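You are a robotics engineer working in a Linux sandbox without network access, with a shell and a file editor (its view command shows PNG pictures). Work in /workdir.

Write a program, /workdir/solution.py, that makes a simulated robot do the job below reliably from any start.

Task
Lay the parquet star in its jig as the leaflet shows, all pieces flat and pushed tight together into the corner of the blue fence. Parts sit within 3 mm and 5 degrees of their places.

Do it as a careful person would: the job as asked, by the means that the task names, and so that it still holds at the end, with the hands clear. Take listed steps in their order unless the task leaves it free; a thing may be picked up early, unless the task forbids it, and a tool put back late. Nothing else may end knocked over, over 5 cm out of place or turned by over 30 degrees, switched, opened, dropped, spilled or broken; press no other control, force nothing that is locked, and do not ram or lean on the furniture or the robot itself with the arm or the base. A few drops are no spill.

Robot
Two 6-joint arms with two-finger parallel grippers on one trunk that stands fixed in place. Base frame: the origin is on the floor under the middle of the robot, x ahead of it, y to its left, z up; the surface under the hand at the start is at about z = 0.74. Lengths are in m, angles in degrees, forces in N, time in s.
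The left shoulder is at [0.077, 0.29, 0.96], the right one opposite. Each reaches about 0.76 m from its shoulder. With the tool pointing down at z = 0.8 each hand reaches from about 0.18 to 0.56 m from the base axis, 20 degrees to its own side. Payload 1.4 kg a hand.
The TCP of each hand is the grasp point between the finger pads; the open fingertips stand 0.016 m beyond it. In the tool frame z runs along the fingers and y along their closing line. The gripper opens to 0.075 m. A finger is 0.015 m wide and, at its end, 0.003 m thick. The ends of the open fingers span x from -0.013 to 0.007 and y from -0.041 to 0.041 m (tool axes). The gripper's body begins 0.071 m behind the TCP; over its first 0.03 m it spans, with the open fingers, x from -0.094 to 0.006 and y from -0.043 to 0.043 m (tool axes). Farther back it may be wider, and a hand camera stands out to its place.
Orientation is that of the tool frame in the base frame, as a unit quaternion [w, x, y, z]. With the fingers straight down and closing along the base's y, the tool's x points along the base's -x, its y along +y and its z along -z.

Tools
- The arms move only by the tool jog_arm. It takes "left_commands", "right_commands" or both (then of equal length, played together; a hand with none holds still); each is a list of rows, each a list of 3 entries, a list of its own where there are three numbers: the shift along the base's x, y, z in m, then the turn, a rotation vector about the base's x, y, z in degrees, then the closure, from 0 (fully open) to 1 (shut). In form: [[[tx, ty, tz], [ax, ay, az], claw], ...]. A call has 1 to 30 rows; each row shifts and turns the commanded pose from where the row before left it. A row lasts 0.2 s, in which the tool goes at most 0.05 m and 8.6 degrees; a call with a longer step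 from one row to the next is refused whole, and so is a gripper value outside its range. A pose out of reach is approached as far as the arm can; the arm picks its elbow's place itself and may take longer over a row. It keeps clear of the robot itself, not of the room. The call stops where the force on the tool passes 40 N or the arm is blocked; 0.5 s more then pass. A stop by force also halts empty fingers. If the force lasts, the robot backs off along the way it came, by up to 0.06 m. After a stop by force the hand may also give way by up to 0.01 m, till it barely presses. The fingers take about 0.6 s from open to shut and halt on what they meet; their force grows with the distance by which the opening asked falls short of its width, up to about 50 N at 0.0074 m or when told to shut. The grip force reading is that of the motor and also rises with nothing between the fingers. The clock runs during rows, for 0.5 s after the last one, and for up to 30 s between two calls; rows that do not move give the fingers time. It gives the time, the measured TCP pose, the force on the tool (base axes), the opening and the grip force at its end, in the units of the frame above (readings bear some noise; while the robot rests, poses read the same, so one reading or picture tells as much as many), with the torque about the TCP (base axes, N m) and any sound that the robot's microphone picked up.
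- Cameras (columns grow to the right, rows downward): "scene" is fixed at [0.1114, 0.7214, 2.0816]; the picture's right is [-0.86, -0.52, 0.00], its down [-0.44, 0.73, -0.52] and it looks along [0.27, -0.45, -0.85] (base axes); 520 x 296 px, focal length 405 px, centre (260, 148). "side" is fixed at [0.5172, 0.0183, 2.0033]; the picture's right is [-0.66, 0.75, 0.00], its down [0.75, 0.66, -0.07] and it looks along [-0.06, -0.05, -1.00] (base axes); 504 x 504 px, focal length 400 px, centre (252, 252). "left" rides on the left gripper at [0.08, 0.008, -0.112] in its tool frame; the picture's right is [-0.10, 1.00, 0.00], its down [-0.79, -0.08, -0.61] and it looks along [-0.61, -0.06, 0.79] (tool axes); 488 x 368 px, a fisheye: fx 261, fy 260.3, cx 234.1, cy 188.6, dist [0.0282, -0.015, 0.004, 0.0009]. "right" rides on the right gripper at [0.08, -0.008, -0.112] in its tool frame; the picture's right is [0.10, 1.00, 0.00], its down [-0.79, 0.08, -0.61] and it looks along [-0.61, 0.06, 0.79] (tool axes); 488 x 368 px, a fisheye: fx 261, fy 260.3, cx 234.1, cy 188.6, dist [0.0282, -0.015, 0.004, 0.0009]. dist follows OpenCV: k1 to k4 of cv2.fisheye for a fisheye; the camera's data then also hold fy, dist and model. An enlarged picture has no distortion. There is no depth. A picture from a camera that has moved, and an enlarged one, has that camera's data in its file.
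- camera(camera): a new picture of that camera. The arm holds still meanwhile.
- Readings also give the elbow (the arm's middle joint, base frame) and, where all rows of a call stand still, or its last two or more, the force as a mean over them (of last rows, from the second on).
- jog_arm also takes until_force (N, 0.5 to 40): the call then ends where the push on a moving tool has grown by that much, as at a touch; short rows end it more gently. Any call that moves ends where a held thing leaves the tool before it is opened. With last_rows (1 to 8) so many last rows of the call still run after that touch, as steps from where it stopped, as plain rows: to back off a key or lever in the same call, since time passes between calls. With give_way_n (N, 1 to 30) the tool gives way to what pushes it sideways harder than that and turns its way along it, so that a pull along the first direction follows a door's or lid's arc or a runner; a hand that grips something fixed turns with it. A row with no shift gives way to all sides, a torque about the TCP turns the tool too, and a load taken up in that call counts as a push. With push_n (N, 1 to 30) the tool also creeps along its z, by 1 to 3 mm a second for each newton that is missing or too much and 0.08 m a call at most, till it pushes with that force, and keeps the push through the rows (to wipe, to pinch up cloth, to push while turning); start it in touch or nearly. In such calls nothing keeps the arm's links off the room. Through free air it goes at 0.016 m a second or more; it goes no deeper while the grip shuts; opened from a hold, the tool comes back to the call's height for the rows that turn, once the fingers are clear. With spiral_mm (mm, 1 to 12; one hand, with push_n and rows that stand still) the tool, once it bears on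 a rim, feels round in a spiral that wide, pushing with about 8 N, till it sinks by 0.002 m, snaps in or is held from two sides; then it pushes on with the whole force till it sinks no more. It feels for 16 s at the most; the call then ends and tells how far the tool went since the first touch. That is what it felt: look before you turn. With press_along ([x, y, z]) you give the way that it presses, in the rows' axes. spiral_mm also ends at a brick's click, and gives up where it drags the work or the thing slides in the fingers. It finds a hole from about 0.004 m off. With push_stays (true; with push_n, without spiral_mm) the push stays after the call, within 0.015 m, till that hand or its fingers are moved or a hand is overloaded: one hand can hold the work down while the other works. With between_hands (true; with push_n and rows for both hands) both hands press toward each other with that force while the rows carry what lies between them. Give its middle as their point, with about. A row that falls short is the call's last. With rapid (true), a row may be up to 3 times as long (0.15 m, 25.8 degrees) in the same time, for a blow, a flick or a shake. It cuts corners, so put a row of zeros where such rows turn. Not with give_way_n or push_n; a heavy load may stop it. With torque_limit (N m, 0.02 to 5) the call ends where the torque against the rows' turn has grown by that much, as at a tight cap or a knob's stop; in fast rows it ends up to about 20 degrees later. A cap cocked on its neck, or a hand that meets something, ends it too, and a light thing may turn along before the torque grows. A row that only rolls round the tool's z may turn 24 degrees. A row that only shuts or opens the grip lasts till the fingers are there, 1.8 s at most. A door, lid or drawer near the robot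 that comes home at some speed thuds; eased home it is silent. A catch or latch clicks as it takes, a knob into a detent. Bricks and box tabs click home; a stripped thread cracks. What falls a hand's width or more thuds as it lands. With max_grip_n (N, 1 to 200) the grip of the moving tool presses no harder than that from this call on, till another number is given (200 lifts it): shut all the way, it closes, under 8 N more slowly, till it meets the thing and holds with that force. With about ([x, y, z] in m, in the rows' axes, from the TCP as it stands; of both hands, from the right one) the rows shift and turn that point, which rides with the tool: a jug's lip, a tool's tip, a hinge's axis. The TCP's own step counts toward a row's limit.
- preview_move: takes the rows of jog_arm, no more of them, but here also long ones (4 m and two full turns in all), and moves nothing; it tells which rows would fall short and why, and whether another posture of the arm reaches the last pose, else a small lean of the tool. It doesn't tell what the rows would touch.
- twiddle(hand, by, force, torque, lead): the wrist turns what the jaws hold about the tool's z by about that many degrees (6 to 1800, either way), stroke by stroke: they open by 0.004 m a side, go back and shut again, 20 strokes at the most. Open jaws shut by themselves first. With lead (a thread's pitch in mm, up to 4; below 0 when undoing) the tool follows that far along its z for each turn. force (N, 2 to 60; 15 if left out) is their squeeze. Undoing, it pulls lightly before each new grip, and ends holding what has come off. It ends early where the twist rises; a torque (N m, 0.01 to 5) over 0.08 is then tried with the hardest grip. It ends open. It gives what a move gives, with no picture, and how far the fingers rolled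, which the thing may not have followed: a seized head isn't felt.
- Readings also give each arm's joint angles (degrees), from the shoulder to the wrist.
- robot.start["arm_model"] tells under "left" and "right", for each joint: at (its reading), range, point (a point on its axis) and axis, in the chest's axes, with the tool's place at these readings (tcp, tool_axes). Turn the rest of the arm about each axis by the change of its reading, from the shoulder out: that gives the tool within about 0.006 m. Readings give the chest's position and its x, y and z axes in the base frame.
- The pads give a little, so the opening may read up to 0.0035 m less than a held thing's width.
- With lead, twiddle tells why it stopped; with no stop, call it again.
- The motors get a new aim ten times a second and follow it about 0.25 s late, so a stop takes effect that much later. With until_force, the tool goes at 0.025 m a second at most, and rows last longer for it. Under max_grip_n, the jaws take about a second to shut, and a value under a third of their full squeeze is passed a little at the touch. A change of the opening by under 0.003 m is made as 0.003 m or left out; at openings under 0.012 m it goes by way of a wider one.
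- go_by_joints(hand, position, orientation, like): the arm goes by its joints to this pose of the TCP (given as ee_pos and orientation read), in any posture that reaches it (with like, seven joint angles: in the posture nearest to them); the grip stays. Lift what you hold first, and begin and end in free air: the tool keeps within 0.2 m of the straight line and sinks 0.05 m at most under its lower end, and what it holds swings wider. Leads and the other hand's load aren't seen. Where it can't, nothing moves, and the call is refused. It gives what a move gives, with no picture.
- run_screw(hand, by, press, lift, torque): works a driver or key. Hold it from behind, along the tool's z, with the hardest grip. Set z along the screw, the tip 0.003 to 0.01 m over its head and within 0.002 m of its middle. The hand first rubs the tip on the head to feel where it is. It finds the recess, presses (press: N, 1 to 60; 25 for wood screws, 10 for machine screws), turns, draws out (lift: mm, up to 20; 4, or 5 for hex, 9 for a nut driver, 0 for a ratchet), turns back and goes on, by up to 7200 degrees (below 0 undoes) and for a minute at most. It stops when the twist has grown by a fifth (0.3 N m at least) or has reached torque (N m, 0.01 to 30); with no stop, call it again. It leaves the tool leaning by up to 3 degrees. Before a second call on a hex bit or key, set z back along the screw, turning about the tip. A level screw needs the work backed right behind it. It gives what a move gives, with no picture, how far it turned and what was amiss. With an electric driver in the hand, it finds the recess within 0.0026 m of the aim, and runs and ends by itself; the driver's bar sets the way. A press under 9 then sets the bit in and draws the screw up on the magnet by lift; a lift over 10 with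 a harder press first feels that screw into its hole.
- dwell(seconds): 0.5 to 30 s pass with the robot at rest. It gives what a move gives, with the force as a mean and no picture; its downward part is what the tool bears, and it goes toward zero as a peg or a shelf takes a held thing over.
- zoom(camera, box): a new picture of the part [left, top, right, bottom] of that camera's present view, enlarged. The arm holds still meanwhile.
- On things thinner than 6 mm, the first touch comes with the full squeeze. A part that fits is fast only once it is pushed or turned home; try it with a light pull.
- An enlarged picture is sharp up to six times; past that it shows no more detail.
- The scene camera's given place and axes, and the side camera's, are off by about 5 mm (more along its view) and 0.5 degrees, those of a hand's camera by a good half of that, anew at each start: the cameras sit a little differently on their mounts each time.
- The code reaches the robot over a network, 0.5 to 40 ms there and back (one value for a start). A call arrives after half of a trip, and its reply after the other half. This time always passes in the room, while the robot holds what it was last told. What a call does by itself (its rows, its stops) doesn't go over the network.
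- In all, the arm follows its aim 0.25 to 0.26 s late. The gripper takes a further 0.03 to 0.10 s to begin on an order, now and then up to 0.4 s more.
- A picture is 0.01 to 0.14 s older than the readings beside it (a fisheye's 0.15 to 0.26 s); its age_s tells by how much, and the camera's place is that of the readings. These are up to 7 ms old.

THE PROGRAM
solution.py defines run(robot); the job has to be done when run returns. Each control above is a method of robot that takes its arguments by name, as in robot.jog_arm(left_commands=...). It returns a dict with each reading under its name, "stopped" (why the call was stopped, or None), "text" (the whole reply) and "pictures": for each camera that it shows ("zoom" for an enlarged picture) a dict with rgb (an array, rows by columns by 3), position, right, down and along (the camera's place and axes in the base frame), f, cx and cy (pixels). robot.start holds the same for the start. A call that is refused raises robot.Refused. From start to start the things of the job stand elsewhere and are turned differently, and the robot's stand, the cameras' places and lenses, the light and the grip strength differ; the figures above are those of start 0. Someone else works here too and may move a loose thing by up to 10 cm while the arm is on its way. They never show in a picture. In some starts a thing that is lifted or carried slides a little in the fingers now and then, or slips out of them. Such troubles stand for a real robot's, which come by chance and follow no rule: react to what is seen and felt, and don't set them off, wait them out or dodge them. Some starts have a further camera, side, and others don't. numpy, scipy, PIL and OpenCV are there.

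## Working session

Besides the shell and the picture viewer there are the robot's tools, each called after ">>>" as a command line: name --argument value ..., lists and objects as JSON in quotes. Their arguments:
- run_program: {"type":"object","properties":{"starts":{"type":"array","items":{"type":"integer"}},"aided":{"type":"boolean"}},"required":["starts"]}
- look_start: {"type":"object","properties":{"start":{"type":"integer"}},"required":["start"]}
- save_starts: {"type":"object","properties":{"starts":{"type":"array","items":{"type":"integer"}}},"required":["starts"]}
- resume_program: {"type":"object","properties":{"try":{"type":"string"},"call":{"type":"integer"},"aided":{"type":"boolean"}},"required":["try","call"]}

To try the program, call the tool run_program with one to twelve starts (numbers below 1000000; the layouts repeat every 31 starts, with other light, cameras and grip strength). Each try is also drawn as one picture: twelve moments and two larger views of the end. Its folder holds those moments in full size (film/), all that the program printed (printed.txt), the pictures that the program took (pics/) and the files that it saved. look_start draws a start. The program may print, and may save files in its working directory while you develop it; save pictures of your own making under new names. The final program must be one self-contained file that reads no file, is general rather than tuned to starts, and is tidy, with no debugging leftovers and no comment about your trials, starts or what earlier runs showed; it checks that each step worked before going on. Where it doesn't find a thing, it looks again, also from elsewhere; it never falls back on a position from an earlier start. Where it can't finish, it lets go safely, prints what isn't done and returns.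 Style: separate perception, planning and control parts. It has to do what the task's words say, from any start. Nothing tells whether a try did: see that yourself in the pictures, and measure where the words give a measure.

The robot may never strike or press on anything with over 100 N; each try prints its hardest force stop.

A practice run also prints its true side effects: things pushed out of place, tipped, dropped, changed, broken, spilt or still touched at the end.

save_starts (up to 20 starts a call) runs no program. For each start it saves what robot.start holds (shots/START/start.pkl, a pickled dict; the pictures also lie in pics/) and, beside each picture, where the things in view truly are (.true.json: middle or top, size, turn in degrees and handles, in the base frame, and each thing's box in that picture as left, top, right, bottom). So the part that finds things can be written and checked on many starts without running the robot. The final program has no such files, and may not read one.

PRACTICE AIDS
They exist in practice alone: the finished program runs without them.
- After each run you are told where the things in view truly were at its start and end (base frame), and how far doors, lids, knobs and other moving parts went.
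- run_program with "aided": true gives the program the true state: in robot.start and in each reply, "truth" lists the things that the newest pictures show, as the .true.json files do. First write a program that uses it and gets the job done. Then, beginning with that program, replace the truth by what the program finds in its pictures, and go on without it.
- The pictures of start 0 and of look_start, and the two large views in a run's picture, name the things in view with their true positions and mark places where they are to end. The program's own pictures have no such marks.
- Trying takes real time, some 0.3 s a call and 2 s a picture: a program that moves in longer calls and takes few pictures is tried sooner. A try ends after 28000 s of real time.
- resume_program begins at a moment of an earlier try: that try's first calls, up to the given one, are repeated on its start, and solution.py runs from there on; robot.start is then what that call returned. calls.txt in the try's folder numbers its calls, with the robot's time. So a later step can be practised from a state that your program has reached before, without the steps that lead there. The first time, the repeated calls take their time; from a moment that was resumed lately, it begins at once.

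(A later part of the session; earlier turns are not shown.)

```bash
cd /workdir; cat src/h_job.py
```

```text
from g_control import *

# ======================================================================================
# The job
# ======================================================================================

# Views of the table for the left hand, mirrored for the right: x, y, z, heading, tilt.
SURVEY = [(0.45, 0.17, 0.93, -20, 10), (0.52, 0.15, 0.91, -35, 18), (0.60, 0.34, 0.93, 0, 28), (0.50, 0.36, 0.93, 0, 10),
          (0.38, 0.18, 0.93, -10, 0), (0.38, 0.45, 0.93, 5, 0), (0.26, 0.36, 0.95, 0, 0)]
WIDER_SURVEY = [(0.26, 0.14, 0.93, -25, 0), (0.26, 0.56, 0.93, 25, 0), (0.40, 0.57, 0.91, 25, 10), (0.53, 0.52, 0.90, 20, 24),
                (0.63, 0.40, 0.88, -5, 35), (0.60, 0.20, 0.90, -20, 32), (0.50, 0.30, 0.90, -50, 15), (0.36, 0.02, 0.92, -30, 5)]
PARKED = (0.26, 0.42, 0.95, 0, 0)
# The error that a laid piece may keep, by the number of tries that did not lessen it.
ALLOWANCES = np.array([1.5, 1.8, 2.4, 2.4, 2.4, 2.4, 3, 3, 4]) * MM
STEPS_PER_SLOT = 90
# Where a lost piece is sought, and how clearly it has to show after each of these views.
SEEK_OFFSETS, SEEK_REACH = 0.08 * np.array([(0, 0), (-1, 0), (0, 1), (1, 0), (0, -1)]), 0.14
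SEEK_RATES = (1.5, 1.3, 1.2, 1.1, 0.75)


def sided(hand, view):
    x, y, z, heading, tilt = view
    return posture((x, y * HANDS[hand], z), heading * HANDS[hand] * DEG, tilt * DEG)


class Unfinished(Exception):
    """The job cannot be brought to its end."""


class Job:
    def __init__(self, robot):
        self.world = World(robot.start)
        self.arms = {hand: Arm(robot, self.world, hand) for hand in HANDS}
        self.arm = self.arms["right"]
        self.rng = np.random.default_rng(0)
        self.laid = {}
        self.setbacks = Counter()
        self.handled = None

    def use(self, hand):
        """Makes this the working arm, with the other out of its way."""
        if hand != self.arm.hand:
            self.park(self.arm)
            self.arm = self.arms[hand]
        return self.arm

    def park(self, arm):
        goal = sided(arm.hand, PARKED)
        if length(goal[:3] - arm.posture[:3]) > 0.1:
            arm.travel(goal)

    # ---- looking

    def all_found(self):
        return all(self.world.count(shape) >= PIECES_PER_SHAPE for shape in PIECE_SHAPES)

    def survey(self):
        for hand in HANDS:
            arm = self.use(hand)
            for index, view in enumerate(SURVEY):
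                arm.travel(sided(hand, view), MAX_OPENING)
                picture = arm.look(calibrate=index == 0)
                if self.world.jig and index < 4:
                    self.world.leaflet.watch(picture, self.world.jig)
        self.search_table(WIDER_SURVEY)
        if not self.world.jig:
            raise Unfinished("the jig was not found")
        self.world.note_area()

    def search_table(self, views):
        """Looks from more places, each time a little differently, till every piece is found."""
        for hand in sorted(HANDS, key=lambda hand: hand != self.arm.hand):
            for view in views:
                if self.all_found():
                    return
                self.use(hand).travel(sided(hand, view + self.rng.uniform(-1, 1, 5) * (0.015, 0.03, 0.01, 12, 2)))
                self.arm.look()

    def inspect(self, hand, piece, near=None, shunned=()):
        """Looks at where a piece should be, from elsewhere if need be; tells whether it lies flat there."""
        tried, top = [], piece.top
        for _ in range(3):
            view = self.look_at(hand, piece.top if piece.present else top, near, [*shunned, *tried])
            tried.append(self.arm.posture)
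            if piece.seen_at < self.world.pictures:
                self.world.loosen(piece, UNSURE / 2)
            elif not self.world.surprised:
                break
        piece.present &= piece.seen_at > self.world.pictures - len(tried)
        if piece.present and piece.score < CLEAR_SCORE:
            piece.present = self.lies_flat(piece, view)
        part_overlaps(self.world)
        return piece.present

    def lies_flat(self, piece, view):
        """Checks a piece that does not show clearly, as it may lean or lie on others."""
        views, tried, top = [view], [], piece.top
        while not StraySearch(self.world, views, piece, top.mean(0)[:2], 30 * MM).best().flat:
            if len(views) == 3:
                return False
            tried.append(self.arm.posture)
            views.append(self.look_at(self.arm.hand, top, shunned=tried))
        return True

    def look_at(self, hand, corners, near=None, shunned=(), distance=0.19):
        arm = self.use(hand)
        arm.travel(viewpoint(self.world, hand, corners, arm.posture if near is None else near, shunned, distance))
        return arm.look()

    def nearest_hand(self, point):
        return min(HANDS, key=lambda hand: length(point[:2] - shoulder(hand)[:2]) - 0.08 * (hand == self.arm.hand))

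    def seek(self, piece):
        """Looks all round where a piece was last, and sees to it that it lies flat."""
        top, views = piece.top, []
        for offset, least_rate in zip(SEEK_OFFSETS + self.rng.normal(0, 0.02 * piece.searches, SEEK_OFFSETS.shape), SEEK_RATES):
            corners = top + (*offset, 0)
            views.append(self.look_at(self.nearest_hand(corners.mean(0)), corners, distance=0.26))
            if piece.present:
                top = piece.top
                if piece.score > CLEAR_SCORE or self.inspect(self.arm.hand, piece):
                    return
            elif not self.world.is_missing(piece):
                return
            stray = StraySearch(self.world, views, piece, top.mean(0)[:2], SEEK_REACH).best()
            if stray.rate > least_rate and self.see_to(piece, stray):
                return
        piece.searches += 1

    def just_seen(self, hand, piece):
        """Whether this hand's last picture, taken close by, showed the piece."""
        return (hand == self.arm.hand and piece.seen_at == self.world.pictures
                and length(self.arm.posture[:2] - piece.pose[:2]) < 0.12)

    def checked(self, planner):
        """A plan that is made, or made anew, after a close look with the hand that is to act."""
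        plan = planner(tuple(HANDS), None)
        if plan is None or self.just_seen(plan.hand, plan.piece):
            return plan, plan is None
        if not self.inspect(plan.hand, plan.piece, plan.posture):
            return None, False
        return planner((plan.hand,), plan.piece), False

    # ---- acting

    def carry(self, plan):
        """Carries a piece and tells whether it was put down where planned."""
        arm, piece, self.handled = self.use(plan.hand), plan.piece, plan.piece
        if not arm.pick(plan):
            self.world.loosen(piece, UNSURE / 2)
            self.inspect(plan.hand, piece)
            return False
        done = arm.put_down(plan.goal)
        if done:
            arm.let_go(UNSURE / 4)
        else:
            arm.put_back()
        return self.inspect(plan.hand, piece) and done

    def push(self, plan):
        arm, self.handled = self.use(plan.hand), plan.piece
        pushed = arm.drag(plan) if plan.drag else arm.push(plan)
        for piece, pose in plan.outcome.items():
            way = misfit(piece.shape, pose, piece.pose)
            if pushed:
                self.world.state[piece.index] = pose
            slack = (1.5 * MM if piece is plan.piece else 0.3 * MM) + 0.25 * way
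            self.world.loosen(piece, slack * np.array([1, 1, 1.5 / piece.shape.radius]))
        self.inspect(plan.hand, plan.piece)

    def see_to(self, piece, stray):
        """Looks at a stray piece from two sides, then rakes or lifts it unless it lies flat.

        Tells whether it was there and anything could be done.
        """
        plan = None if stray.flat else plan_remedy(self.world, piece, stray, self.rng)
        hand, corners = plan.hand if plan else self.nearest_hand(stray.middle), apply(stray.frame, piece.shape.corners)
        corners[:, 2] = corners[:, 2].max()
        views = [self.look_at(hand, corners, plan and plan.posture)]
        views.append(self.look_at(hand, corners, shunned=[self.arm.posture]))
        stray = StraySearch(self.world, views, piece, stray.middle[:2], 40 * MM).best()
        if stray.rate < SEEK_RATES[-1]:
            return False
        self.world.put_by(hand, piece, flat_pose(stray.frame), UNSURE / 4)
        if stray.flat and self.inspect(hand, piece):
            return True
        piece.present = False
        plan = plan_remedy(self.world, piece, stray, self.rng, [hand])
        if plan is None:
            return False
        if isinstance(plan, Rake):
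            self.arm.rake(plan)
            pose = np.r_[stray.middle[:2] + 0.8 * plan.stroke, piece.pose[2]]
        else:
            pose = np.r_[self.arm.rescue(plan, piece, stray), piece.pose[2] + self.arm.posture[3] - plan.posture[3]]
        self.world.put(piece, pose)
        piece.present, self.handled = False, piece
        return True

    # ---- the pattern

    def target(self, slot):
        """A slot's pose in the jig's frame for now."""
        if slot.leeway:
            later = SLOTS[SLOTS.index(slot) + 2]
            if later not in self.laid or self.error(later) > 3 * MM:
                return slot.pose - (slot.leeway, 0, 0)
        return slot.pose

    def error(self, slot):
        return misfit(slot.shape, relative(self.world.jig.pose, self.laid[slot].pose), self.target(slot))

    def tolerance(self, slot):
        return 1.0 if self.target(slot) is slot.pose else 3.0

    def loose_pieces(self):
        return [piece for piece in self.world.pieces if piece.present and piece not in self.laid.values()]

    def in_the_way(self, slot, margin):
        """The loose pieces that lie on the board within a margin of a slot."""
        outline = placed(slot.shape.outline, compose(self.world.jig.pose, slot.pose))
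        return [piece for piece in self.loose_pieces() if piece.level == BOARD and gap(piece.outline, outline) < margin]

    def fetch(self, pieces):
        """Pushes one of these pieces toward where it can be gripped."""
        def lack(piece):
            others = [other.outline for other in self.world.pieces if other.present and other is not piece]
            return grip_lack(piece.shape, piece.pose, np.array(others), 0) + 10 * MM * self.setbacks[piece]

        piece = min(pieces, key=lack)
        self.setbacks[piece] += 1
        margin = min(10 + 4 * self.setbacks[piece], 30) * MM
        plan, _ = self.checked(lambda hands, _: plan_fetch(self.world, piece, margin, self.rng, hands) if piece.present else None)
        if plan:
            self.push(plan)

    def move(self, pieces, target):
        """Takes one step toward having one of these pieces at target, or off the board with none.

        Gives the piece once it has been put down there.
        """
        def planner(hands, chosen):
            plans = [plan_carry(self.world, piece, target, self.rng, hands, 2.5 * MM if self.setbacks[piece] < 5 else MM)
                     for piece in ([chosen] if chosen else pieces)]
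            return min(filter(None, plans), key=lambda plan: plan.cost + self.setbacks[plan.piece] / 2, default=None)

        plan, hopeless = self.checked(planner)
        if hopeless:
            self.fetch(pieces)
        elif plan and self.carry(plan):
            return plan.piece if plan.final else None
        elif plan:
            self.setbacks[plan.piece] += 1
        return None

    def search_everywhere(self, slot):
        """Searches the whole table for a piece that this slot lacks, and again where it was lost."""
        self.setbacks[slot.shape] += 1
        if self.setbacks[slot.shape] > 5:
            raise Unfinished(f"a {slot.shape.name} is nowhere to be seen")
        self.search_table(SURVEY + WIDER_SURVEY)
        for piece in self.world.pieces:
            if piece.shape is slot.shape and self.world.is_missing(piece):
                self.seek(piece)

    def fill(self, slot):
        """Takes one step toward having a piece at this slot."""
        kin = [piece for piece in self.loose_pieces() if piece.shape is slot.shape]
        place, in_the_way = compose(self.world.jig.pose, slot.pose), self.in_the_way(slot, 45 * MM)
        nearly_there = [piece for piece in in_the_way if piece in kin and misfit(slot.shape, piece.pose, place) < 25 * MM]
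        if not kin:
            self.search_everywhere(slot)
        elif nearly_there:
            self.laid[slot] = nearly_there[0]
        elif any(piece not in kin for piece in in_the_way) or len(in_the_way) > 1:
            self.move(in_the_way, None)
        elif piece := self.move(in_the_way or kin, self.target(slot)):
            self.laid[slot] = piece

    def lay_anew(self, slot):
        """Tries to lift a piece that pushing does not seat, and to put it down again."""
        piece = self.laid.pop(slot)
        for _ in range(3):
            if piece.present and self.move([piece], self.target(slot)):
                self.laid[slot] = piece
                return

    def excess(self, slot):
        """A laid piece's error as a share of what it may keep."""
        return self.error(slot) / self.tolerance(slot) / ALLOWANCES[min(self.setbacks[slot], len(ALLOWANCES) - 1)]

    def tighten(self):
        """Takes one step toward having the laid pieces in their places; tells whether any was left."""
        def planner(hands, _):
            targets = {piece: (compose(self.world.jig.pose, self.target(slot)), 0.6 * MM * self.tolerance(slot) ** 1.5)
                       for slot, piece in self.laid.items() if piece.present}
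            return plan_seating(self.world, targets, self.rng, hands)

        worst = max(self.laid, key=self.excess)
        if self.excess(worst) < 1:
            return False
        errors = {slot: self.error(slot) for slot in self.laid}
        plan, hopeless = self.checked(planner)
        if plan:
            self.push(plan)
        elif hopeless:
            self.world.loosen(self.laid[worst], UNSURE / 8)
            self.inspect(self.arm.hand, self.laid[worst], shunned=[self.arm.posture])
        if max(error - self.error(slot) for slot, error in errors.items() if error > errors[worst] / 2) < 0.6 * MM + errors[worst] / 10:
            self.setbacks[worst] += 1
            if self.setbacks[worst] % 4 == 0 and self.excess(worst) > 1:
                self.lay_anew(worst)
        return True

    def account_for_all(self):
        """Takes one step toward knowing where every piece lies; tells whether any was left.

        The piece that was handled last comes first, since it may hide others.
        """
        missing = [piece for piece in self.world.pieces if not piece.present and (
            piece in self.laid.values() or self.world.is_missing(piece) and not piece.searches)]
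        if not missing:
            return False
        piece = self.handled if self.handled in missing else missing[0]
        if piece in self.laid.values():
            piece.present = piece is not self.handled
            if not (piece.present and self.inspect(self.arm.hand, piece)):
                self.laid = {slot: other for slot, other in self.laid.items() if other is not piece}
        else:
            self.seek(piece)
        return True

    def complete(self, slots):
        """Works till these slots are filled and tight."""
        for _ in range(STEPS_PER_SLOT):
            if self.account_for_all():
                continue
            self.laid = {slot: piece for slot, piece in self.laid.items() if piece.level == BOARD}
            empty = [slot for slot in slots if slot not in self.laid]
            intruders = [piece for slot in self.laid for piece in self.in_the_way(slot, -4 * MM)]
            if intruders:
                self.move(intruders, None)
            elif empty:
                self.fill(empty[0])
            elif not self.tighten():
                return
        raise Unfinished(f"piece {len(slots)} of {len(SLOTS)} ({slots[-1].shape.name}) could not be laid")

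    def review(self):
        """Looks over the whole star anew, from several sides."""
        for piece in self.laid.values():
            self.world.loosen(piece, UNSURE / 10)
        for slot in SLOTS:
            self.setbacks[slot] = 0
            if slot.shape is SQUARE:
                piece = self.laid[slot]
                self.inspect("left" if slot.pose[1] > -PANEL / 2 else "right", piece)

    def do(self):
        self.survey()
        for count in range(1, len(SLOTS) + 1):
            self.complete(SLOTS[:count])
        self.review()
        self.complete(SLOTS)

    def undone(self):
        """The pieces that are not in their places, by their numbers in the order of laying."""
        return [f"{number} ({slot.shape.name})" for number, slot in enumerate(SLOTS, 1)
                if slot not in self.laid or self.error(slot) > 3 * MM]

    def withdraw(self):
        """Puts back what is still held and takes the hands out of the way."""
        self.arm.recover()
        if self.arm.load:
            self.arm.put_back()
        self.park(self.arm)


def run(robot):
    job = Job(robot)
    try:
        job.do()
    except Exception as trouble:
        print(f"Stopped: {trouble}.")
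    undone = job.undone()
    print(f"Not in place: pieces {', '.join(undone)}." if undone else "The parquet star is laid.")
    try:
        job.withdraw()
    except robot.Refused as refusal:
        print(f"The hand could not be taken away: {refusal}")
```

```bash
cd /workdir; cat src/d_world.py
```

```text
from c_vision import *

# ======================================================================================
# Perception: the estimate of where the arms and the things truly are
# ======================================================================================

# Per arm: joint offsets and gains, sag under load, the tool's length, camera mount, shoulder
# mount, passing joint errors, and the noise of one picture's pose.
OFFSETS, GAINS, SAG, STRETCH, MOUNT, BASE, PASSING, JITTER = (
    slice(a, b) for a, b in itertools.pairwise((0, 6, 12, 15, 16, 22, 28, 34, 40)))
ARM_SPREAD = np.r_[[2 * DEG] * 6, [0.01] * 6, 0.02, 0.02, 0.06, 5 * MM, [3 * MM] * 3, [0.3 * DEG] * 3,
                   [8 * MM] * 3, [0.3 * DEG] * 3, [0.15 * DEG] * 3, [0.3 * DEG] * 3, [0.5 * MM] * 3, [0.1 * DEG] * 3]
USUAL_JOINTS = np.array([0, 20, 90, 60, 90, 0]) * DEG
UNSURE = np.array([10 * MM, 10 * MM, 10 * DEG])
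TABLE_AREA = np.array([(0.12, -0.76), (0.92, 0.76)])
CLEAR_SCORE, SURE_SCORE, FAIR_SCORE = 0.8, 0.62, 0.45
LEAST_ELEVATION = 24 * DEG


def joint_errors(joints, parameters):
    """By how much the joints truly stand beyond their readings."""
    _, lift, elbow, bend, _, _ = np.moveaxis(joints, -1, 0)
    levers = np.sin(np.stack([lift, lift + elbow - ELBOW_STRAIGHT, lift + elbow + bend], -1)) * (0.85, 0.5, 0.16)
    errors = parameters[..., OFFSETS] + parameters[..., PASSING] + parameters[..., GAINS] * (joints - USUAL_JOINTS)
    errors[..., 1:4] += parameters[..., SAG] * np.cumsum(levers[..., ::-1], -1)[..., ::-1]
    return errors


def mountings(hand, parameters):
    """The errors of an arm's frames at its two ends."""
    return (frame(shoulder(hand)) @ nudge(parameters[..., BASE]) @ frame(-shoulder(hand)),
            frame(parameters[..., STRETCH] * (0, 0, 1)))


def true_tool(hand, joints, parameters):
    base, end = mountings(hand, parameters)
    return base @ forward(hand, joints + joint_errors(joints, parameters)) @ end


def camera_on_hand(view, mount, opening):
    """The error of a hand camera's mount and its covariance, from the fingers' outline."""
    lines = [along((line + (0, opening / 2, 0)) * (1, side, 1), 2 * MM) for line in FINGER_OUTLINE for side in (1, -1)]
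    points, tangents, legs = map(np.concatenate, zip(*lines))
    edges = Edges(points, tangents, np.where(legs < 3 * MM, 3.0, 0.4), np.zeros(len(legs), int))

    def model(state):
        return inverse(mount @ nudge(state))[..., None, :, :]

    shifts = [np.r_[x, y, 0, 0, 0, 0] * MM for x in range(-8, 9) for y in range(-8, 9)]
    start = max(shifts, key=lambda shift: edges.support(view, model(shift)) @ edges.weights)
    return fit_edges(view, edges, model, np.zeros(6), np.diag(ARM_SPREAD[MOUNT] ** 2), (4, 3, 2), start)


class Thing:
    """The jig or a piece. Its pose is part of the world's state."""

    def __init__(self, world, shape):
        self.world, self.shape = world, shape
        self.index = len(world.state) + np.arange(3)
        self.level = TABLE
        self.present = True
        self.in_hand = False
        self.score = 0.0
        self.sightings = 0
        self.misses = 0.0
        self.searches = 0
        self.seen_at = -1

    def sighted(self, score):
        self.score, self.seen_at, self.misses, self.searches = score, self.world.pictures, 0.0, 0
        self.sightings += 1

    @property
    def pose(self):
        return self.world.state[self.index]

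    @property
    def frame(self):
        return lying(self.pose, self.level)

    @property
    def outline(self):
        return placed(self.shape.outline, self.pose)

    @property
    def top(self):
        return raised(self.outline, self.level + THICKNESS)


@dataclass
class Load:
    """A piece in a hand, with its frame in that of the tool and the posture at which it was taken."""
    piece: Thing
    grasp: np.ndarray
    origin: np.ndarray
    score: float = 0.0

    @property
    def corners(self):
        return apply(self.grasp, self.piece.shape.corners)


class Leaflet:
    """The leaflet behind the jig, which the hands must not touch. It shows as a bright plate."""

    def __init__(self):
        self.places = np.array(list(itertools.product(np.arange(70, 141, 7) * MM, np.arange(-200, 1, 7) * MM,
                                                      np.arange(-12, 13, 2.4) * DEG)))
        self.evidence = -1e-3 * length(self.places - self.places.mean(0))
        rim, tangents, _ = along(np.array([(-1, 0.4), (-1, 0), (1, 0), (1, 0.4)]) * (LEAFLET_WIDTH / 2, LEAFLET_HEIGHT), 0.022)
        inward = tangents[:, ::-1] * (-5 * MM, 5 * MM)
        across, up = np.vstack([rim + inward, rim - inward]).T
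        self.probes = np.c_[up * np.cos(LEAFLET_SLOPE), across, 5 * MM + up * np.sin(LEAFLET_SLOPE)]

    def watch(self, view, jig):
        local = apply(inverse(view.camera) @ lying(compose(jig.pose, self.places), TABLE), self.probes)
        seen = view.shows(local.reshape(-1, 3)).reshape(len(local), 2, -1).all(1)
        inner, outer = view.sample(view.pixels(local))[..., 0].reshape(len(local), 2, -1).swapaxes(0, 1)
        self.evidence += (np.tanh((inner - np.maximum(outer, -0.1)) / 0.25) * seen).sum(1)

    def outline(self, jig):
        pose = compose(jig.pose, self.places[self.evidence.argmax()])
        return placed(box(-10 * MM, 0.2, -LEAFLET_WIDTH / 2 - 4 * MM, LEAFLET_WIDTH / 2 + 4 * MM), pose)

    def planes(self, jig):
        outline = self.outline(jig)
        face = np.r_[normals(outline)[3] * np.sin(LEAFLET_SLOPE), np.cos(LEAFLET_SLOPE)]
        return np.vstack([prism_planes(outline, 0, TABLE + LEAFLET_HEIGHT), np.r_[face, -face @ raised(outline[0], TABLE + 5 * MM)]])


class World:
    """One Kalman filter over both arms' errors and the poses of all things found so far."""

    def __init__(self, start):
        self.state = np.zeros(2 * len(ARM_SPREAD))
        self.covariance = np.diag(np.tile(ARM_SPREAD, 2) ** 2)
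        self.arms = dict(zip(HANDS, np.arange(len(self.state)).reshape(2, -1)))
        self.mounts, self.last_joints, self.white, self.spots = {}, {}, {}, []
        self.jig, self.leaflet, self.pieces, self.pictures = None, Leaflet(), [], 0
        self.rng, self.surprised, self.mishaps = np.random.default_rng(0), False, []
        for hand in HANDS:
            tool = read_tool(start, hand)
            self.mounts[hand] = inverse(tool) @ View(start["pictures"][hand]).reported
            self.last_joints[hand] = backward(hand, tool)

    # ---- the arms

    def tool(self, hand, reading):
        """Where the tool truly is when it reads as this frame."""
        return true_tool(hand, backward(hand, reading), self.state[self.arms[hand]])

    def joints_for(self, hand, tools):
        """The joint readings at which the tool truly is at these frames."""
        parameters = self.state[self.arms[hand]]
        base, end = mountings(hand, parameters)
        wanted = backward(hand, inverse(base) @ tools @ inverse(end))
        return wanted - joint_errors(wanted - joint_errors(wanted, parameters), parameters)

    def camera(self, hand, joints, parameters):
        return (true_tool(hand, joints, parameters) @ self.mounts[hand]
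                @ nudge(parameters[..., MOUNT] + parameters[..., JITTER]))

    def calibrate_mount(self, hand, view, opening):
        self.restart(self.arms[hand][MOUNT], *camera_on_hand(view, self.mounts[hand], opening))

    def restart(self, index, mean, covariance):
        self.state[index] = mean
        self.covariance[index], self.covariance[:, index] = 0, 0
        self.covariance[np.ix_(index, index)] = covariance

    def arm_moved(self, hand, joints):
        """Lets the passing errors of the last picture fade with the way that the arm has gone."""
        index = self.arms[hand][PASSING]
        kept = 0.9 * np.exp(-np.linalg.norm(joints - self.last_joints[hand]) / 0.6)
        self.state[index] *= kept
        self.covariance[index] *= kept
        self.covariance[:, index] *= kept
        self.covariance[index, index] += (1 - kept**2) * ARM_SPREAD[PASSING] ** 2
        self.restart(self.arms[hand][JITTER], 0, np.diag(ARM_SPREAD[JITTER] ** 2))
        self.last_joints[hand] = joints

    # ---- the things

    @property
    def things(self):
        return [thing for thing in [self.jig, *self.pieces] if thing and thing.present]

    @property
    def work_area(self):
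        """A polygon that lies on the table for certain, as it spans what has been seen lying there."""
        return cv2.convexHull(np.float32(self.spots))[:, 0].astype(float)

    def note_area(self):
        self.spots += [corner for piece in self.pieces if piece.present for corner in piece.outline]
        self.spots += list(placed(BOARD_OUTLINE, self.jig.pose))

    def level_at(self, point):
        return BOARD if self.jig and outside(point, placed(BOARD_OUTLINE, self.jig.pose)) < 0 else TABLE

    def prisms(self, but=None):
        """The outlines and heights of all that lies about; a lost piece counts till it has been sought."""
        return ([(placed(BOARD_OUTLINE, self.jig.pose), BOARD)]
                + [(placed(fence, self.jig.pose), BOARD + FENCE_HEIGHT) for fence in FENCES]
                + [(piece.outline, piece.level + THICKNESS) for piece in self.pieces
                   if piece is not but and (piece.present or (self.is_missing(piece) and not piece.searches))])

    def ground(self, points, but):
        return np.max([np.where(outside(points, outline) < 0, top, TABLE) for outline, top in self.prisms(but)], 0)

    def count(self, shape):
        return sum(piece.shape is shape and (piece.present or piece.in_hand) for piece in self.pieces)

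    def is_missing(self, piece):
        """Whether a piece that was known for sure has gone, with no other found in its stead."""
        return not (piece.present or piece.in_hand) and piece.sightings > 1 and self.count(piece.shape) < PIECES_PER_SHAPE

    def can_lie(self, shape, pose):
        """Whether the jig leaves room for a piece to lie flat at a pose."""
        parts = [BOARD_OUTLINE] if self.level_at(pose[:2]) == TABLE else FENCES
        return least_gap(placed(shape.outline, pose), [placed(part, self.jig.pose) for part in parts]) > -8 * MM

    def add(self, shape):
        thing = Thing(self, shape)
        self.state, self.covariance = np.pad(self.state, (0, 3)), np.pad(self.covariance, (0, 3))
        if shape is JIG:
            self.jig = thing
        else:
            self.pieces.append(thing)
        return thing

    def put(self, thing, pose, spread=UNSURE):
        """Notes that a thing now lies about here."""
        self.restart(thing.index, pose, np.diag(spread**2))
        thing.level = TABLE if thing is self.jig else self.level_at(pose[:2])
        thing.present, thing.in_hand = True, False

    def loosen(self, thing, spread):
        self.covariance[thing.index, thing.index] += spread**2

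    def find_held(self, view, shape, grasp):
        """Where in the tool's frame a view shows the piece that was gripped at `grasp`, and how well.

        A top that is seen edge-on would borrow the support of other edges, so that counts less.
        """
        def model(state):
            return (inverse(view.mount) @ nudge(state) @ grasp)[..., None, :, :]

        def merit(states):
            frames = model(states)[:, 0]
            eye_heights = inverse(frames)[:, 2, 3] - shape.height
            return edges.rate(view, frames) * np.clip(0.4 + eye_heights / (30 * MM), 0, 1)

        edges = Edges.visible(view, [shape], model(np.zeros(6)))
        if len(edges.points) < 10:
            return grasp, 0.0
        spread = np.array([5 * MM, 0.7 * MM, 5 * MM, 1 * DEG, 6 * DEG, 1 * DEG])
        tries = np.array([(x, 0, z, 0, swing, 0) for x, z in itertools.product(np.arange(-2, 2.1, 0.4), repeat=2)
                          for swing in (-1, 0, 1)])
        start = spread * tries[np.argmax(merit(spread * tries) - 0.03 * length(tries))]
        state, _ = fit_edges(view, edges, model, np.zeros(6), np.diag(spread**2), (5, 4, 3), start)
        return nudge(state) @ grasp, merit(state[None])[0]

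    def solids(self, view, but=None):
        return [thing.shape.planes @ inverse(thing.frame) @ view.camera for thing in self.things if thing is not but]

    def appraise(self, view, thing):
        return appraise(view, thing.shape, inverse(view.camera) @ thing.frame, self.solids(view, but=thing))

    # ---- taking in a picture

    def observe(self, hand, view, reading, opening, load=None):
        """Updates the arm's errors, its load and the things in view from one picture of its camera."""
        joints = backward(hand, reading)
        self.arm_moved(hand, joints)
        self.pictures += 1
        parameters = self.state[self.arms[hand]]
        view.camera = self.camera(hand, joints, parameters)
        view.mount = self.mounts[hand] @ nudge(parameters[MOUNT])
        view.blockers = gripper_planes(opening) @ view.mount
        if load:
            grasp, load.score = self.find_held(view, load.piece.shape, load.grasp)
            load.grasp = grasp if load.score > FAIR_SCORE else load.grasp
            planes = (load.piece.shape.planes - (0, 0, 0, 3 * MM)) @ inverse(load.grasp) @ view.mount
            view.blockers = np.concatenate([view.blockers, planes])
        self.balance_colours(hand, view)
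        if self.jig is None and not self.discover_jig(hand, view):
            return
        self.judge(hand, view, self.register(hand, view, joints))
        self.drop_doubles()
        if not load:
            self.discover_pieces(hand, view)

    def register(self, hand, view, joints):
        """Fits the estimate to a view and gives the share in view and the score of each thing.

        Where the camera's place is vague or the fit poor, it is tried from several guesses.
        """
        mean, covariance, fleeting = self.state, self.covariance, self.arms[hand][np.r_[PASSING, JITTER]]
        things = self.nearby(view)
        vague = min((self.doubt(hand, thing)[:2].max() for thing in things), default=0) > 9 * MM
        fits = []
        for attempt in range(20 if vague else 5):
            self.covariance = covariance.copy()
            self.covariance[fleeting, fleeting] *= 25 if attempt and not vague else 1
            if attempt:
                self.state = self.rng.multivariate_normal(mean, self.covariance, method="eigh")
            if attempt > 9:
                self.state = max(fits, key=lambda fit: fit[0])[1] + 0.4 * (self.state - mean)
            view.camera = self.camera(hand, joints, self.state[self.arms[hand]])
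            matches, self.state = self.match(hand, view, things), mean
            self.align(hand, view, joints, matches, (9, 7, 5, 4, 3, 2) if vague else (5, 4, 3, 2))
            verdicts = {thing: self.appraise(view, thing) for thing in things}
            weights = [share * (3 if thing is self.jig else 1) + 1e-6 for thing, (share, _) in verdicts.items()]
            quality = np.average([score for _, score in verdicts.values()], weights=weights) if things else 1
< truncated lines 315-403 >
...shape[:-1] + (-1, 3))
            return inverse(self.camera(hand, joints, state[..., :len(arm)]))[..., None, :, :] @ lying(poses, levels)

        mean, covariance = self.state[index], self.covariance[np.ix_(index, index)]
        guide = inverse(view.camera) @ lying(list(matches.values()), levels)
        edges = Edges.visible(view, shapes, guide)
        rough, _ = fit_edges(view, edges, model, mean, covariance, (60, 30, 12), guide=guide)
        state, narrowed = fit_edges(view, Edges.visible(view, shapes, model(rough)), model, mean, covariance, reaches, rough)
        gain = np.linalg.solve(covariance, self.covariance[index]).T
        self.state = self.state + gain @ (state - mean)
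        self.covariance = self.covariance - gain @ (covariance - narrowed) @ gain.T
        self.covariance = (self.covariance + self.covariance.T) / 2
        view.camera = self.camera(hand, joints, self.state[arm])

    def judge(self, hand, view, verdicts):
        """Notes which things the view bears out, follows those that have shifted, drops those gone."""
        for thing, (share, score) in verdicts.items():
            ends_unsure = thing.shape is STRIP and thing.level == TABLE
            if thing is not self.jig and share > 0.5 and (ends_unsure or score < max(SURE_SCORE, thing.score - 0.15)):
                score = self.follow(hand, view, thing, score)
            if thing is not self.jig and not (self.level_at(thing.pose[:2]) == thing.level and self.can_lie(thing.shape, thing.pose)):
                thing.present = False
            elif share > 0.3 and score > FAIR_SCORE:
                thing.sighted(score)
            elif share > 0.6 and thing is not self.jig:
                sight = view.camera[:3, 3] - thing.frame[:3, 3]
                plain_view = length(sight) < 0.36 and sight[2] > 0.72 * length(sight)
                doubtful = thing.sightings < 2
                thing.misses += (1 if plain_view else 0.4 * doubtful) * (1 if score < 0.3 or doubtful else 0.5)
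                thing.present = thing.misses < 1

    def drop_doubles(self):
        """Where two pieces seem to lie in one place, there is only the one that was known first or shows better."""
        for older, newer in itertools.combinations(self.pieces, 2):
            if older.present and newer.present and length(older.pose[:2] - newer.pose[:2]) < 0.1 and gap(older.outline, newer.outline) < -18 * MM:
                if older.shape is newer.shape and older.seen_at >= newer.seen_at:
                    newer.present = False
                elif older.seen_at == newer.seen_at == self.pictures:
                    min(older, newer, key=lambda piece: piece.score).present = False

    def follow(self, hand, view, piece, score):
        """Moves a piece to a pose close by that fits the view clearly better; gives its score."""
        pose = self.search(view, piece.shape, piece.pose, piece.level, 16 * MM, 20 * DEG)
        if pose is not None:
            solids = self.solids(view, but=piece)
            fit = fit_piece if piece.level == TABLE or piece.sightings < 5 else refine_pose
            pose = fit(view, piece.shape, pose, piece.level, solids)
            share, better = appraise(view, piece.shape, inverse(view.camera) @ lying(pose, piece.level), solids)
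            if share > 0.4 and better > max(score + 0.08, FAIR_SCORE + 0.05):
                self.put_by(hand, piece, pose, UNSURE / 4)
                return better
        return score

    def discover_pieces(self, hand, view):
        """Searches the part of the view that no known thing explains for pieces."""
        eye, board = view.camera[:2, 3], placed(BOARD_OUTLINE, self.jig.pose)
        low, high = np.maximum(eye - 0.36, TABLE_AREA[0]), np.minimum(eye + 0.36, TABLE_AREA[1])
        for level in (TABLE, BOARD):
            if level == BOARD:
                low, high = np.maximum(low, board.min(0) - 0.04), np.minimum(high, board.max(0) + 0.04)
            if (high - low).min() < 0.06:
                continue
            plan = PlanView(view, low, high, level + THICKNESS)
            free = (outside(plan.grid, board) < 0) == (level == BOARD)
            sight = view.camera[:3, 3] - raised(plan.grid, level + THICKNESS)
            free &= length(sight) < np.minimum(0.45, sight[..., 2] / np.sin(LEAST_ELEVATION))
            for piece in self.pieces:
                if piece.present:
                    free &= outside(plan.grid, piece.outline) > 2 * MM
            for shape in PIECE_SHAPES:
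                self.discover(hand, view, plan, free, shape, level)

    def taken(self, level):
        """The outlines within which no further piece can lie at this level."""
        fixed = [BOARD_OUTLINE] if level == TABLE else FENCES
        return [placed(part, self.jig.pose) for part in fixed] + [piece.outline for piece in self.pieces if piece.present]

    def discover(self, hand, view, plan, free, shape, level):
        places = plan.likely_places(shape, free)
        if not places.any():
            return
        yaws, taken = np.arange(0, shape.period, min(6 * DEG, 6 * MM / shape.radius)), self.taken(level)
        candidates = []
        for pose in itertools.islice(plan.best_poses(
                shape, places, yaws, lambda poses: least_gap(placed(shape.outline, poses), taken) < -12 * MM), 8):
            pose = fit_piece(view, shape, pose, level, self.solids(view))
            share, score = appraise(view, shape, inverse(view.camera) @ lying(pose, level), self.solids(view))
            if share > 0.7 and score > SURE_SCORE and (level == BOARD or self.on_table(view, shape, pose)):
                candidates.append((score, pose))
        for score, pose in sorted(candidates, key=lambda candidate: -candidate[0]):
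            if least_gap(placed(shape.outline, pose), self.taken(level)) > -7 * MM and self.may_turn_up(shape, pose):
                piece = self.identify(shape, pose)
                self.put_by(hand, piece, pose, UNSURE / 3)
                piece.sighted(score)

    def may_turn_up(self, shape, pose):
        """Whether a piece of this shape is missing, or may have been moved to pose from close by."""
        kin = [piece for piece in self.pieces if piece.shape is shape and piece.present and piece.sightings > 1]
        return len(kin) < PIECES_PER_SHAPE or any(
            piece.level == TABLE and piece.seen_at < self.pictures and length(piece.pose[:2] - pose[:2]) < 0.13 for piece in kin)

    def on_table(self, view, shape, pose):
        """Whether a pose is in the work area, or the ground that shows round it is mostly the table's."""
        if self.spots and outside(pose[:2], self.work_area) < 0:
            return True
        ring = view.local(raised(placed(along(closed(inset(shape.outline, -12 * MM)), 8 * MM)[0], pose), TABLE))
        ring = ring[view.shows(ring, self.solids(view) + [shape.planes @ inverse(lying(pose, TABLE)) @ view.camera])]
        if len(ring) < 8:
            return True
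        colours = view.sample(view.pixels(ring))
        return np.mean((colours[:, 0] > -0.55) & (length(colours[:, 1:]) < 0.35)) > 0.62

    def identify(self, shape, pose):
        """The piece that has turned up at pose: the nearest that was lost or is unsure, or else a new one."""
        def astray(piece):
            spread = np.sqrt(self.covariance[piece.index[:2], piece.index[:2]].max())
            return not piece.present or (piece.seen_at < self.pictures and length(piece.pose[:2] - pose[:2]) < 4.5 * spread)

        kin = [piece for piece in self.pieces if piece.shape is shape and not piece.in_hand and astray(piece)]
        return min(kin, key=lambda piece: length(piece.pose[:2] - pose[:2])) if kin else self.add(shape)


# ======================================================================================
# Perception: pieces that stand, lean or lie on others
# ======================================================================================

STRAY_STEPS = np.array([7, 6, 5, 4, 3, 2.2, 1.6, 1.2]) * MM
FLAT_BONUS = 0.055
MIDDLE = np.array([0, 0, THICKNESS / 2])


@dataclass
class Stray:
    """Where a piece seems to rest, how well it shows there, and whether that is flat on table or board."""
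    frame: np.ndarray
    rate: float
    flat: bool

    @property
    def middle(self):
        return apply(self.frame, MIDDLE[None])[0]

    @property
    def standing(self):
        return abs(self.frame[2, 2]) < 0.5


class StraySearch:
    """Looks for a piece, turned any way, in several views at once. Its frames are those of the piece's middle."""

    def __init__(self, world, views, piece, centre, reach):
        self.world, self.piece, self.centre, self.reach = world, piece, centre, reach
        margin = reach + piece.shape.radius + 0.04
        self.plans = [PlanView(view, centre - margin, centre + margin, BOARD + THICKNESS / 2) for view in views]
        self.evidence, self.covers = zip(*map(self.unexplained, self.plans))
        self.ground = cv2.erode(world.ground(self.plans[0].grid, piece), np.ones((3, 3))).ravel()
        self.points = piece.shape.edge_points[::2] - MIDDLE
        self.tangents, self.weights = piece.shape.edge_tangents[::2], piece.shape.edge_weights[::2]
        self.faces = piece.shape.planes[0] @ frame(MIDDLE)
        self.on_face = abs(self.points @ self.faces[:, :3].T + self.faces[:, 3]) < 0.01 * MM
        self.skin = np.vstack([raised(piece.shape.core, z) for z in (-6 * MM, 6 * MM)])

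    def unexplained(self, plan):
        """How much each pixel looks like the piece and unlike what is known to be there, and the
        height below which another piece hides everything there."""
        board = plan.silhouette(placed(BOARD_OUTLINE, self.world.jig.pose), BOARD, BOARD)
        expected, cover = likeness(plan.colours, np.zeros(3), SHADE) * ~board, np.zeros(board.shape)
        for other in self.world.pieces:
            if other.present and other is not self.piece:
                top = other.level + THICKNESS
                covered = plan.silhouette(other.outline, other.level, top)
                expected[covered] = np.maximum(expected[covered], likeness(plan.colours[covered], other.shape.colour, SHADE))
                cover[plan.silhouette(other.outline, top, top)] = top - 3 * MM
                board &= ~covered
        expected[board] = likeness(plan.colours[board], BOARD_COLOUR, SHADE)
        evidence = likeness(plan.colours, self.piece.shape.colour, SHADE) * (1 - 0.7 * expected) * plan.seen
        return np.float32(evidence), cover.ravel()

    def settle(self, frames):
        """Lets frames down onto whatever lies under them."""
        points = apply(frames, self.points)
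        frames[:, 2, 3] += (self.ground[self.plans[0].index(points[..., :2])] - points[..., 2]).max(1)
        return frames

    def lay_flat(self, frames):
        poses = flat_pose(frames)
        on_board = outside(poses[:, :2], placed(BOARD_OUTLINE, self.world.jig.pose)) < 0
        return lying(poses, np.where(on_board, BOARD, TABLE) + THICKNESS / 2)

    def support(self, frames):
        """How well the views bear out the piece's edges, and its colour, at each frame."""
        points, ahead, skin = (apply(frames, part) for part in (self.points, self.points + MM * self.tangents, self.skin))
        edges, colour, shown = np.zeros((3, len(frames)))
        for plan, evidence, cover in zip(self.plans, self.evidence, self.covers):
            here = plan.shadow(points)
            run, at, inner = plan.shadow(ahead) - here, plan.index(here), plan.index(plan.shadow(skin))
            facing = np.float32(inverse(frames) @ np.r_[plan.eye, 1] @ self.faces.T > 0) @ self.on_face.T
            weights = np.interp(facing, (0, 1, 2), (0, 1, 0.4)) * self.weights * (0.1 + (points[..., 2] > cover[at]))
            edges -= np.average((plan.grain[at] * direction(2 * bearing(run))).sum(-1), 1, weights)
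            colour += np.average(evidence.ravel()[inner], 1, 0.1 + (skin[..., 2] > cover[inner]))
            shown += plan.seen.ravel()[inner].mean(1)
        return np.array([edges, colour]) / (0.6 * shown + 0.4 * len(self.plans))

    def rate(self, frames):
        edges, colour = self.support(frames)
        skin = apply(frames, self.skin)
        buried = (self.ground[self.plans[0].index(skin[..., :2])] > skin[..., 2]).mean(1)
        astray = np.maximum(length(frames[:, :2, 3] - self.centre) - self.reach, 0) / 0.05
        return edges + colour + np.minimum(colour - 0.55, 0) - 3 * buried - astray

    def guesses(self, count):
        """Random frames, most of them where the views agree on the piece's colour."""
        rng, grid = self.world.rng, self.plans[0].grid.reshape(-1, 2)
        above = raised(grid, self.ground + 15 * MM)
        places = [plan.index(plan.shadow(above)) for plan in self.plans]
        colour = sum(cv2.GaussianBlur(evidence, (0, 0), 3).ravel()[at] for evidence, at in zip(self.evidence, places))
        odds = (colour / (0.5 + sum(plan.seen.ravel()[at] for plan, at in zip(self.plans, places)))) ** 6 + 1e-12
        odds *= length(grid - self.centre) < self.reach
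        odds[outside(grid, self.world.leaflet.outline(self.world.jig)) < 0] *= 1e-6
        yaw, spin = rng.uniform(0, 2 * np.pi, (2, count))
        spin = rng.normal(0, 3 * DEG, count) + np.pi * (spin > np.pi) if self.piece.shape is STRIP else spin
        lean = np.clip(rng.uniform(-15, 110, count), 0, 90) * DEG
        return frame(above[rng.choice(len(odds), count, p=odds / odds.sum())], turn(2, yaw) @ turn(0, lean) @ turn(2, spin))

    def climb(self, frames, rest):
        """The best frame near these, and its rate; rest(frames) puts them on the ground."""
        rng, frames = self.world.rng, rest(frames)
        rates, levers = self.rate(frames), np.r_[1, 1, 1, np.hypot(*abs(self.points).max(0)[[[1, 2, 0], [2, 0, 1]]])]
        for count, step in zip(2 ** np.arange(len(STRAY_STEPS), 0, -1), STRAY_STEPS):
            jiggles = step * rng.normal(0, 1, (count, 2048 // count, 6)) * rng.random((count, 2048 // count, 1))
            jiggles[:, 0] = 0
            tries = rest((frames[np.argsort(-rates)[:count], None] @ nudge(jiggles / levers)).reshape(-1, 4, 4))
            rates = self.rate(tries).reshape(count, -1)
            frames, rates = tries.reshape(count, -1, 4, 4)[np.arange(count), rates.argmax(1)], rates.max(1)
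        return frames[rates.argmax()], rates.max()

    def best(self):
        """The likeliest way that the piece rests; it counts as flat unless another way shows clearly better."""
        free, free_rate = self.climb(self.guesses(5000), self.settle)
        flat, flat_rate = self.climb(np.concatenate([self.guesses(2000), [free, self.piece.frame]]), self.lay_flat)
        if flat_rate + FLAT_BONUS > free_rate and self.world.can_lie(self.piece.shape, flat_pose(flat)):
            return Stray(flat @ frame(-MIDDLE), flat_rate, True)
        return Stray(free @ frame(-MIDDLE), free_rate, False)
```

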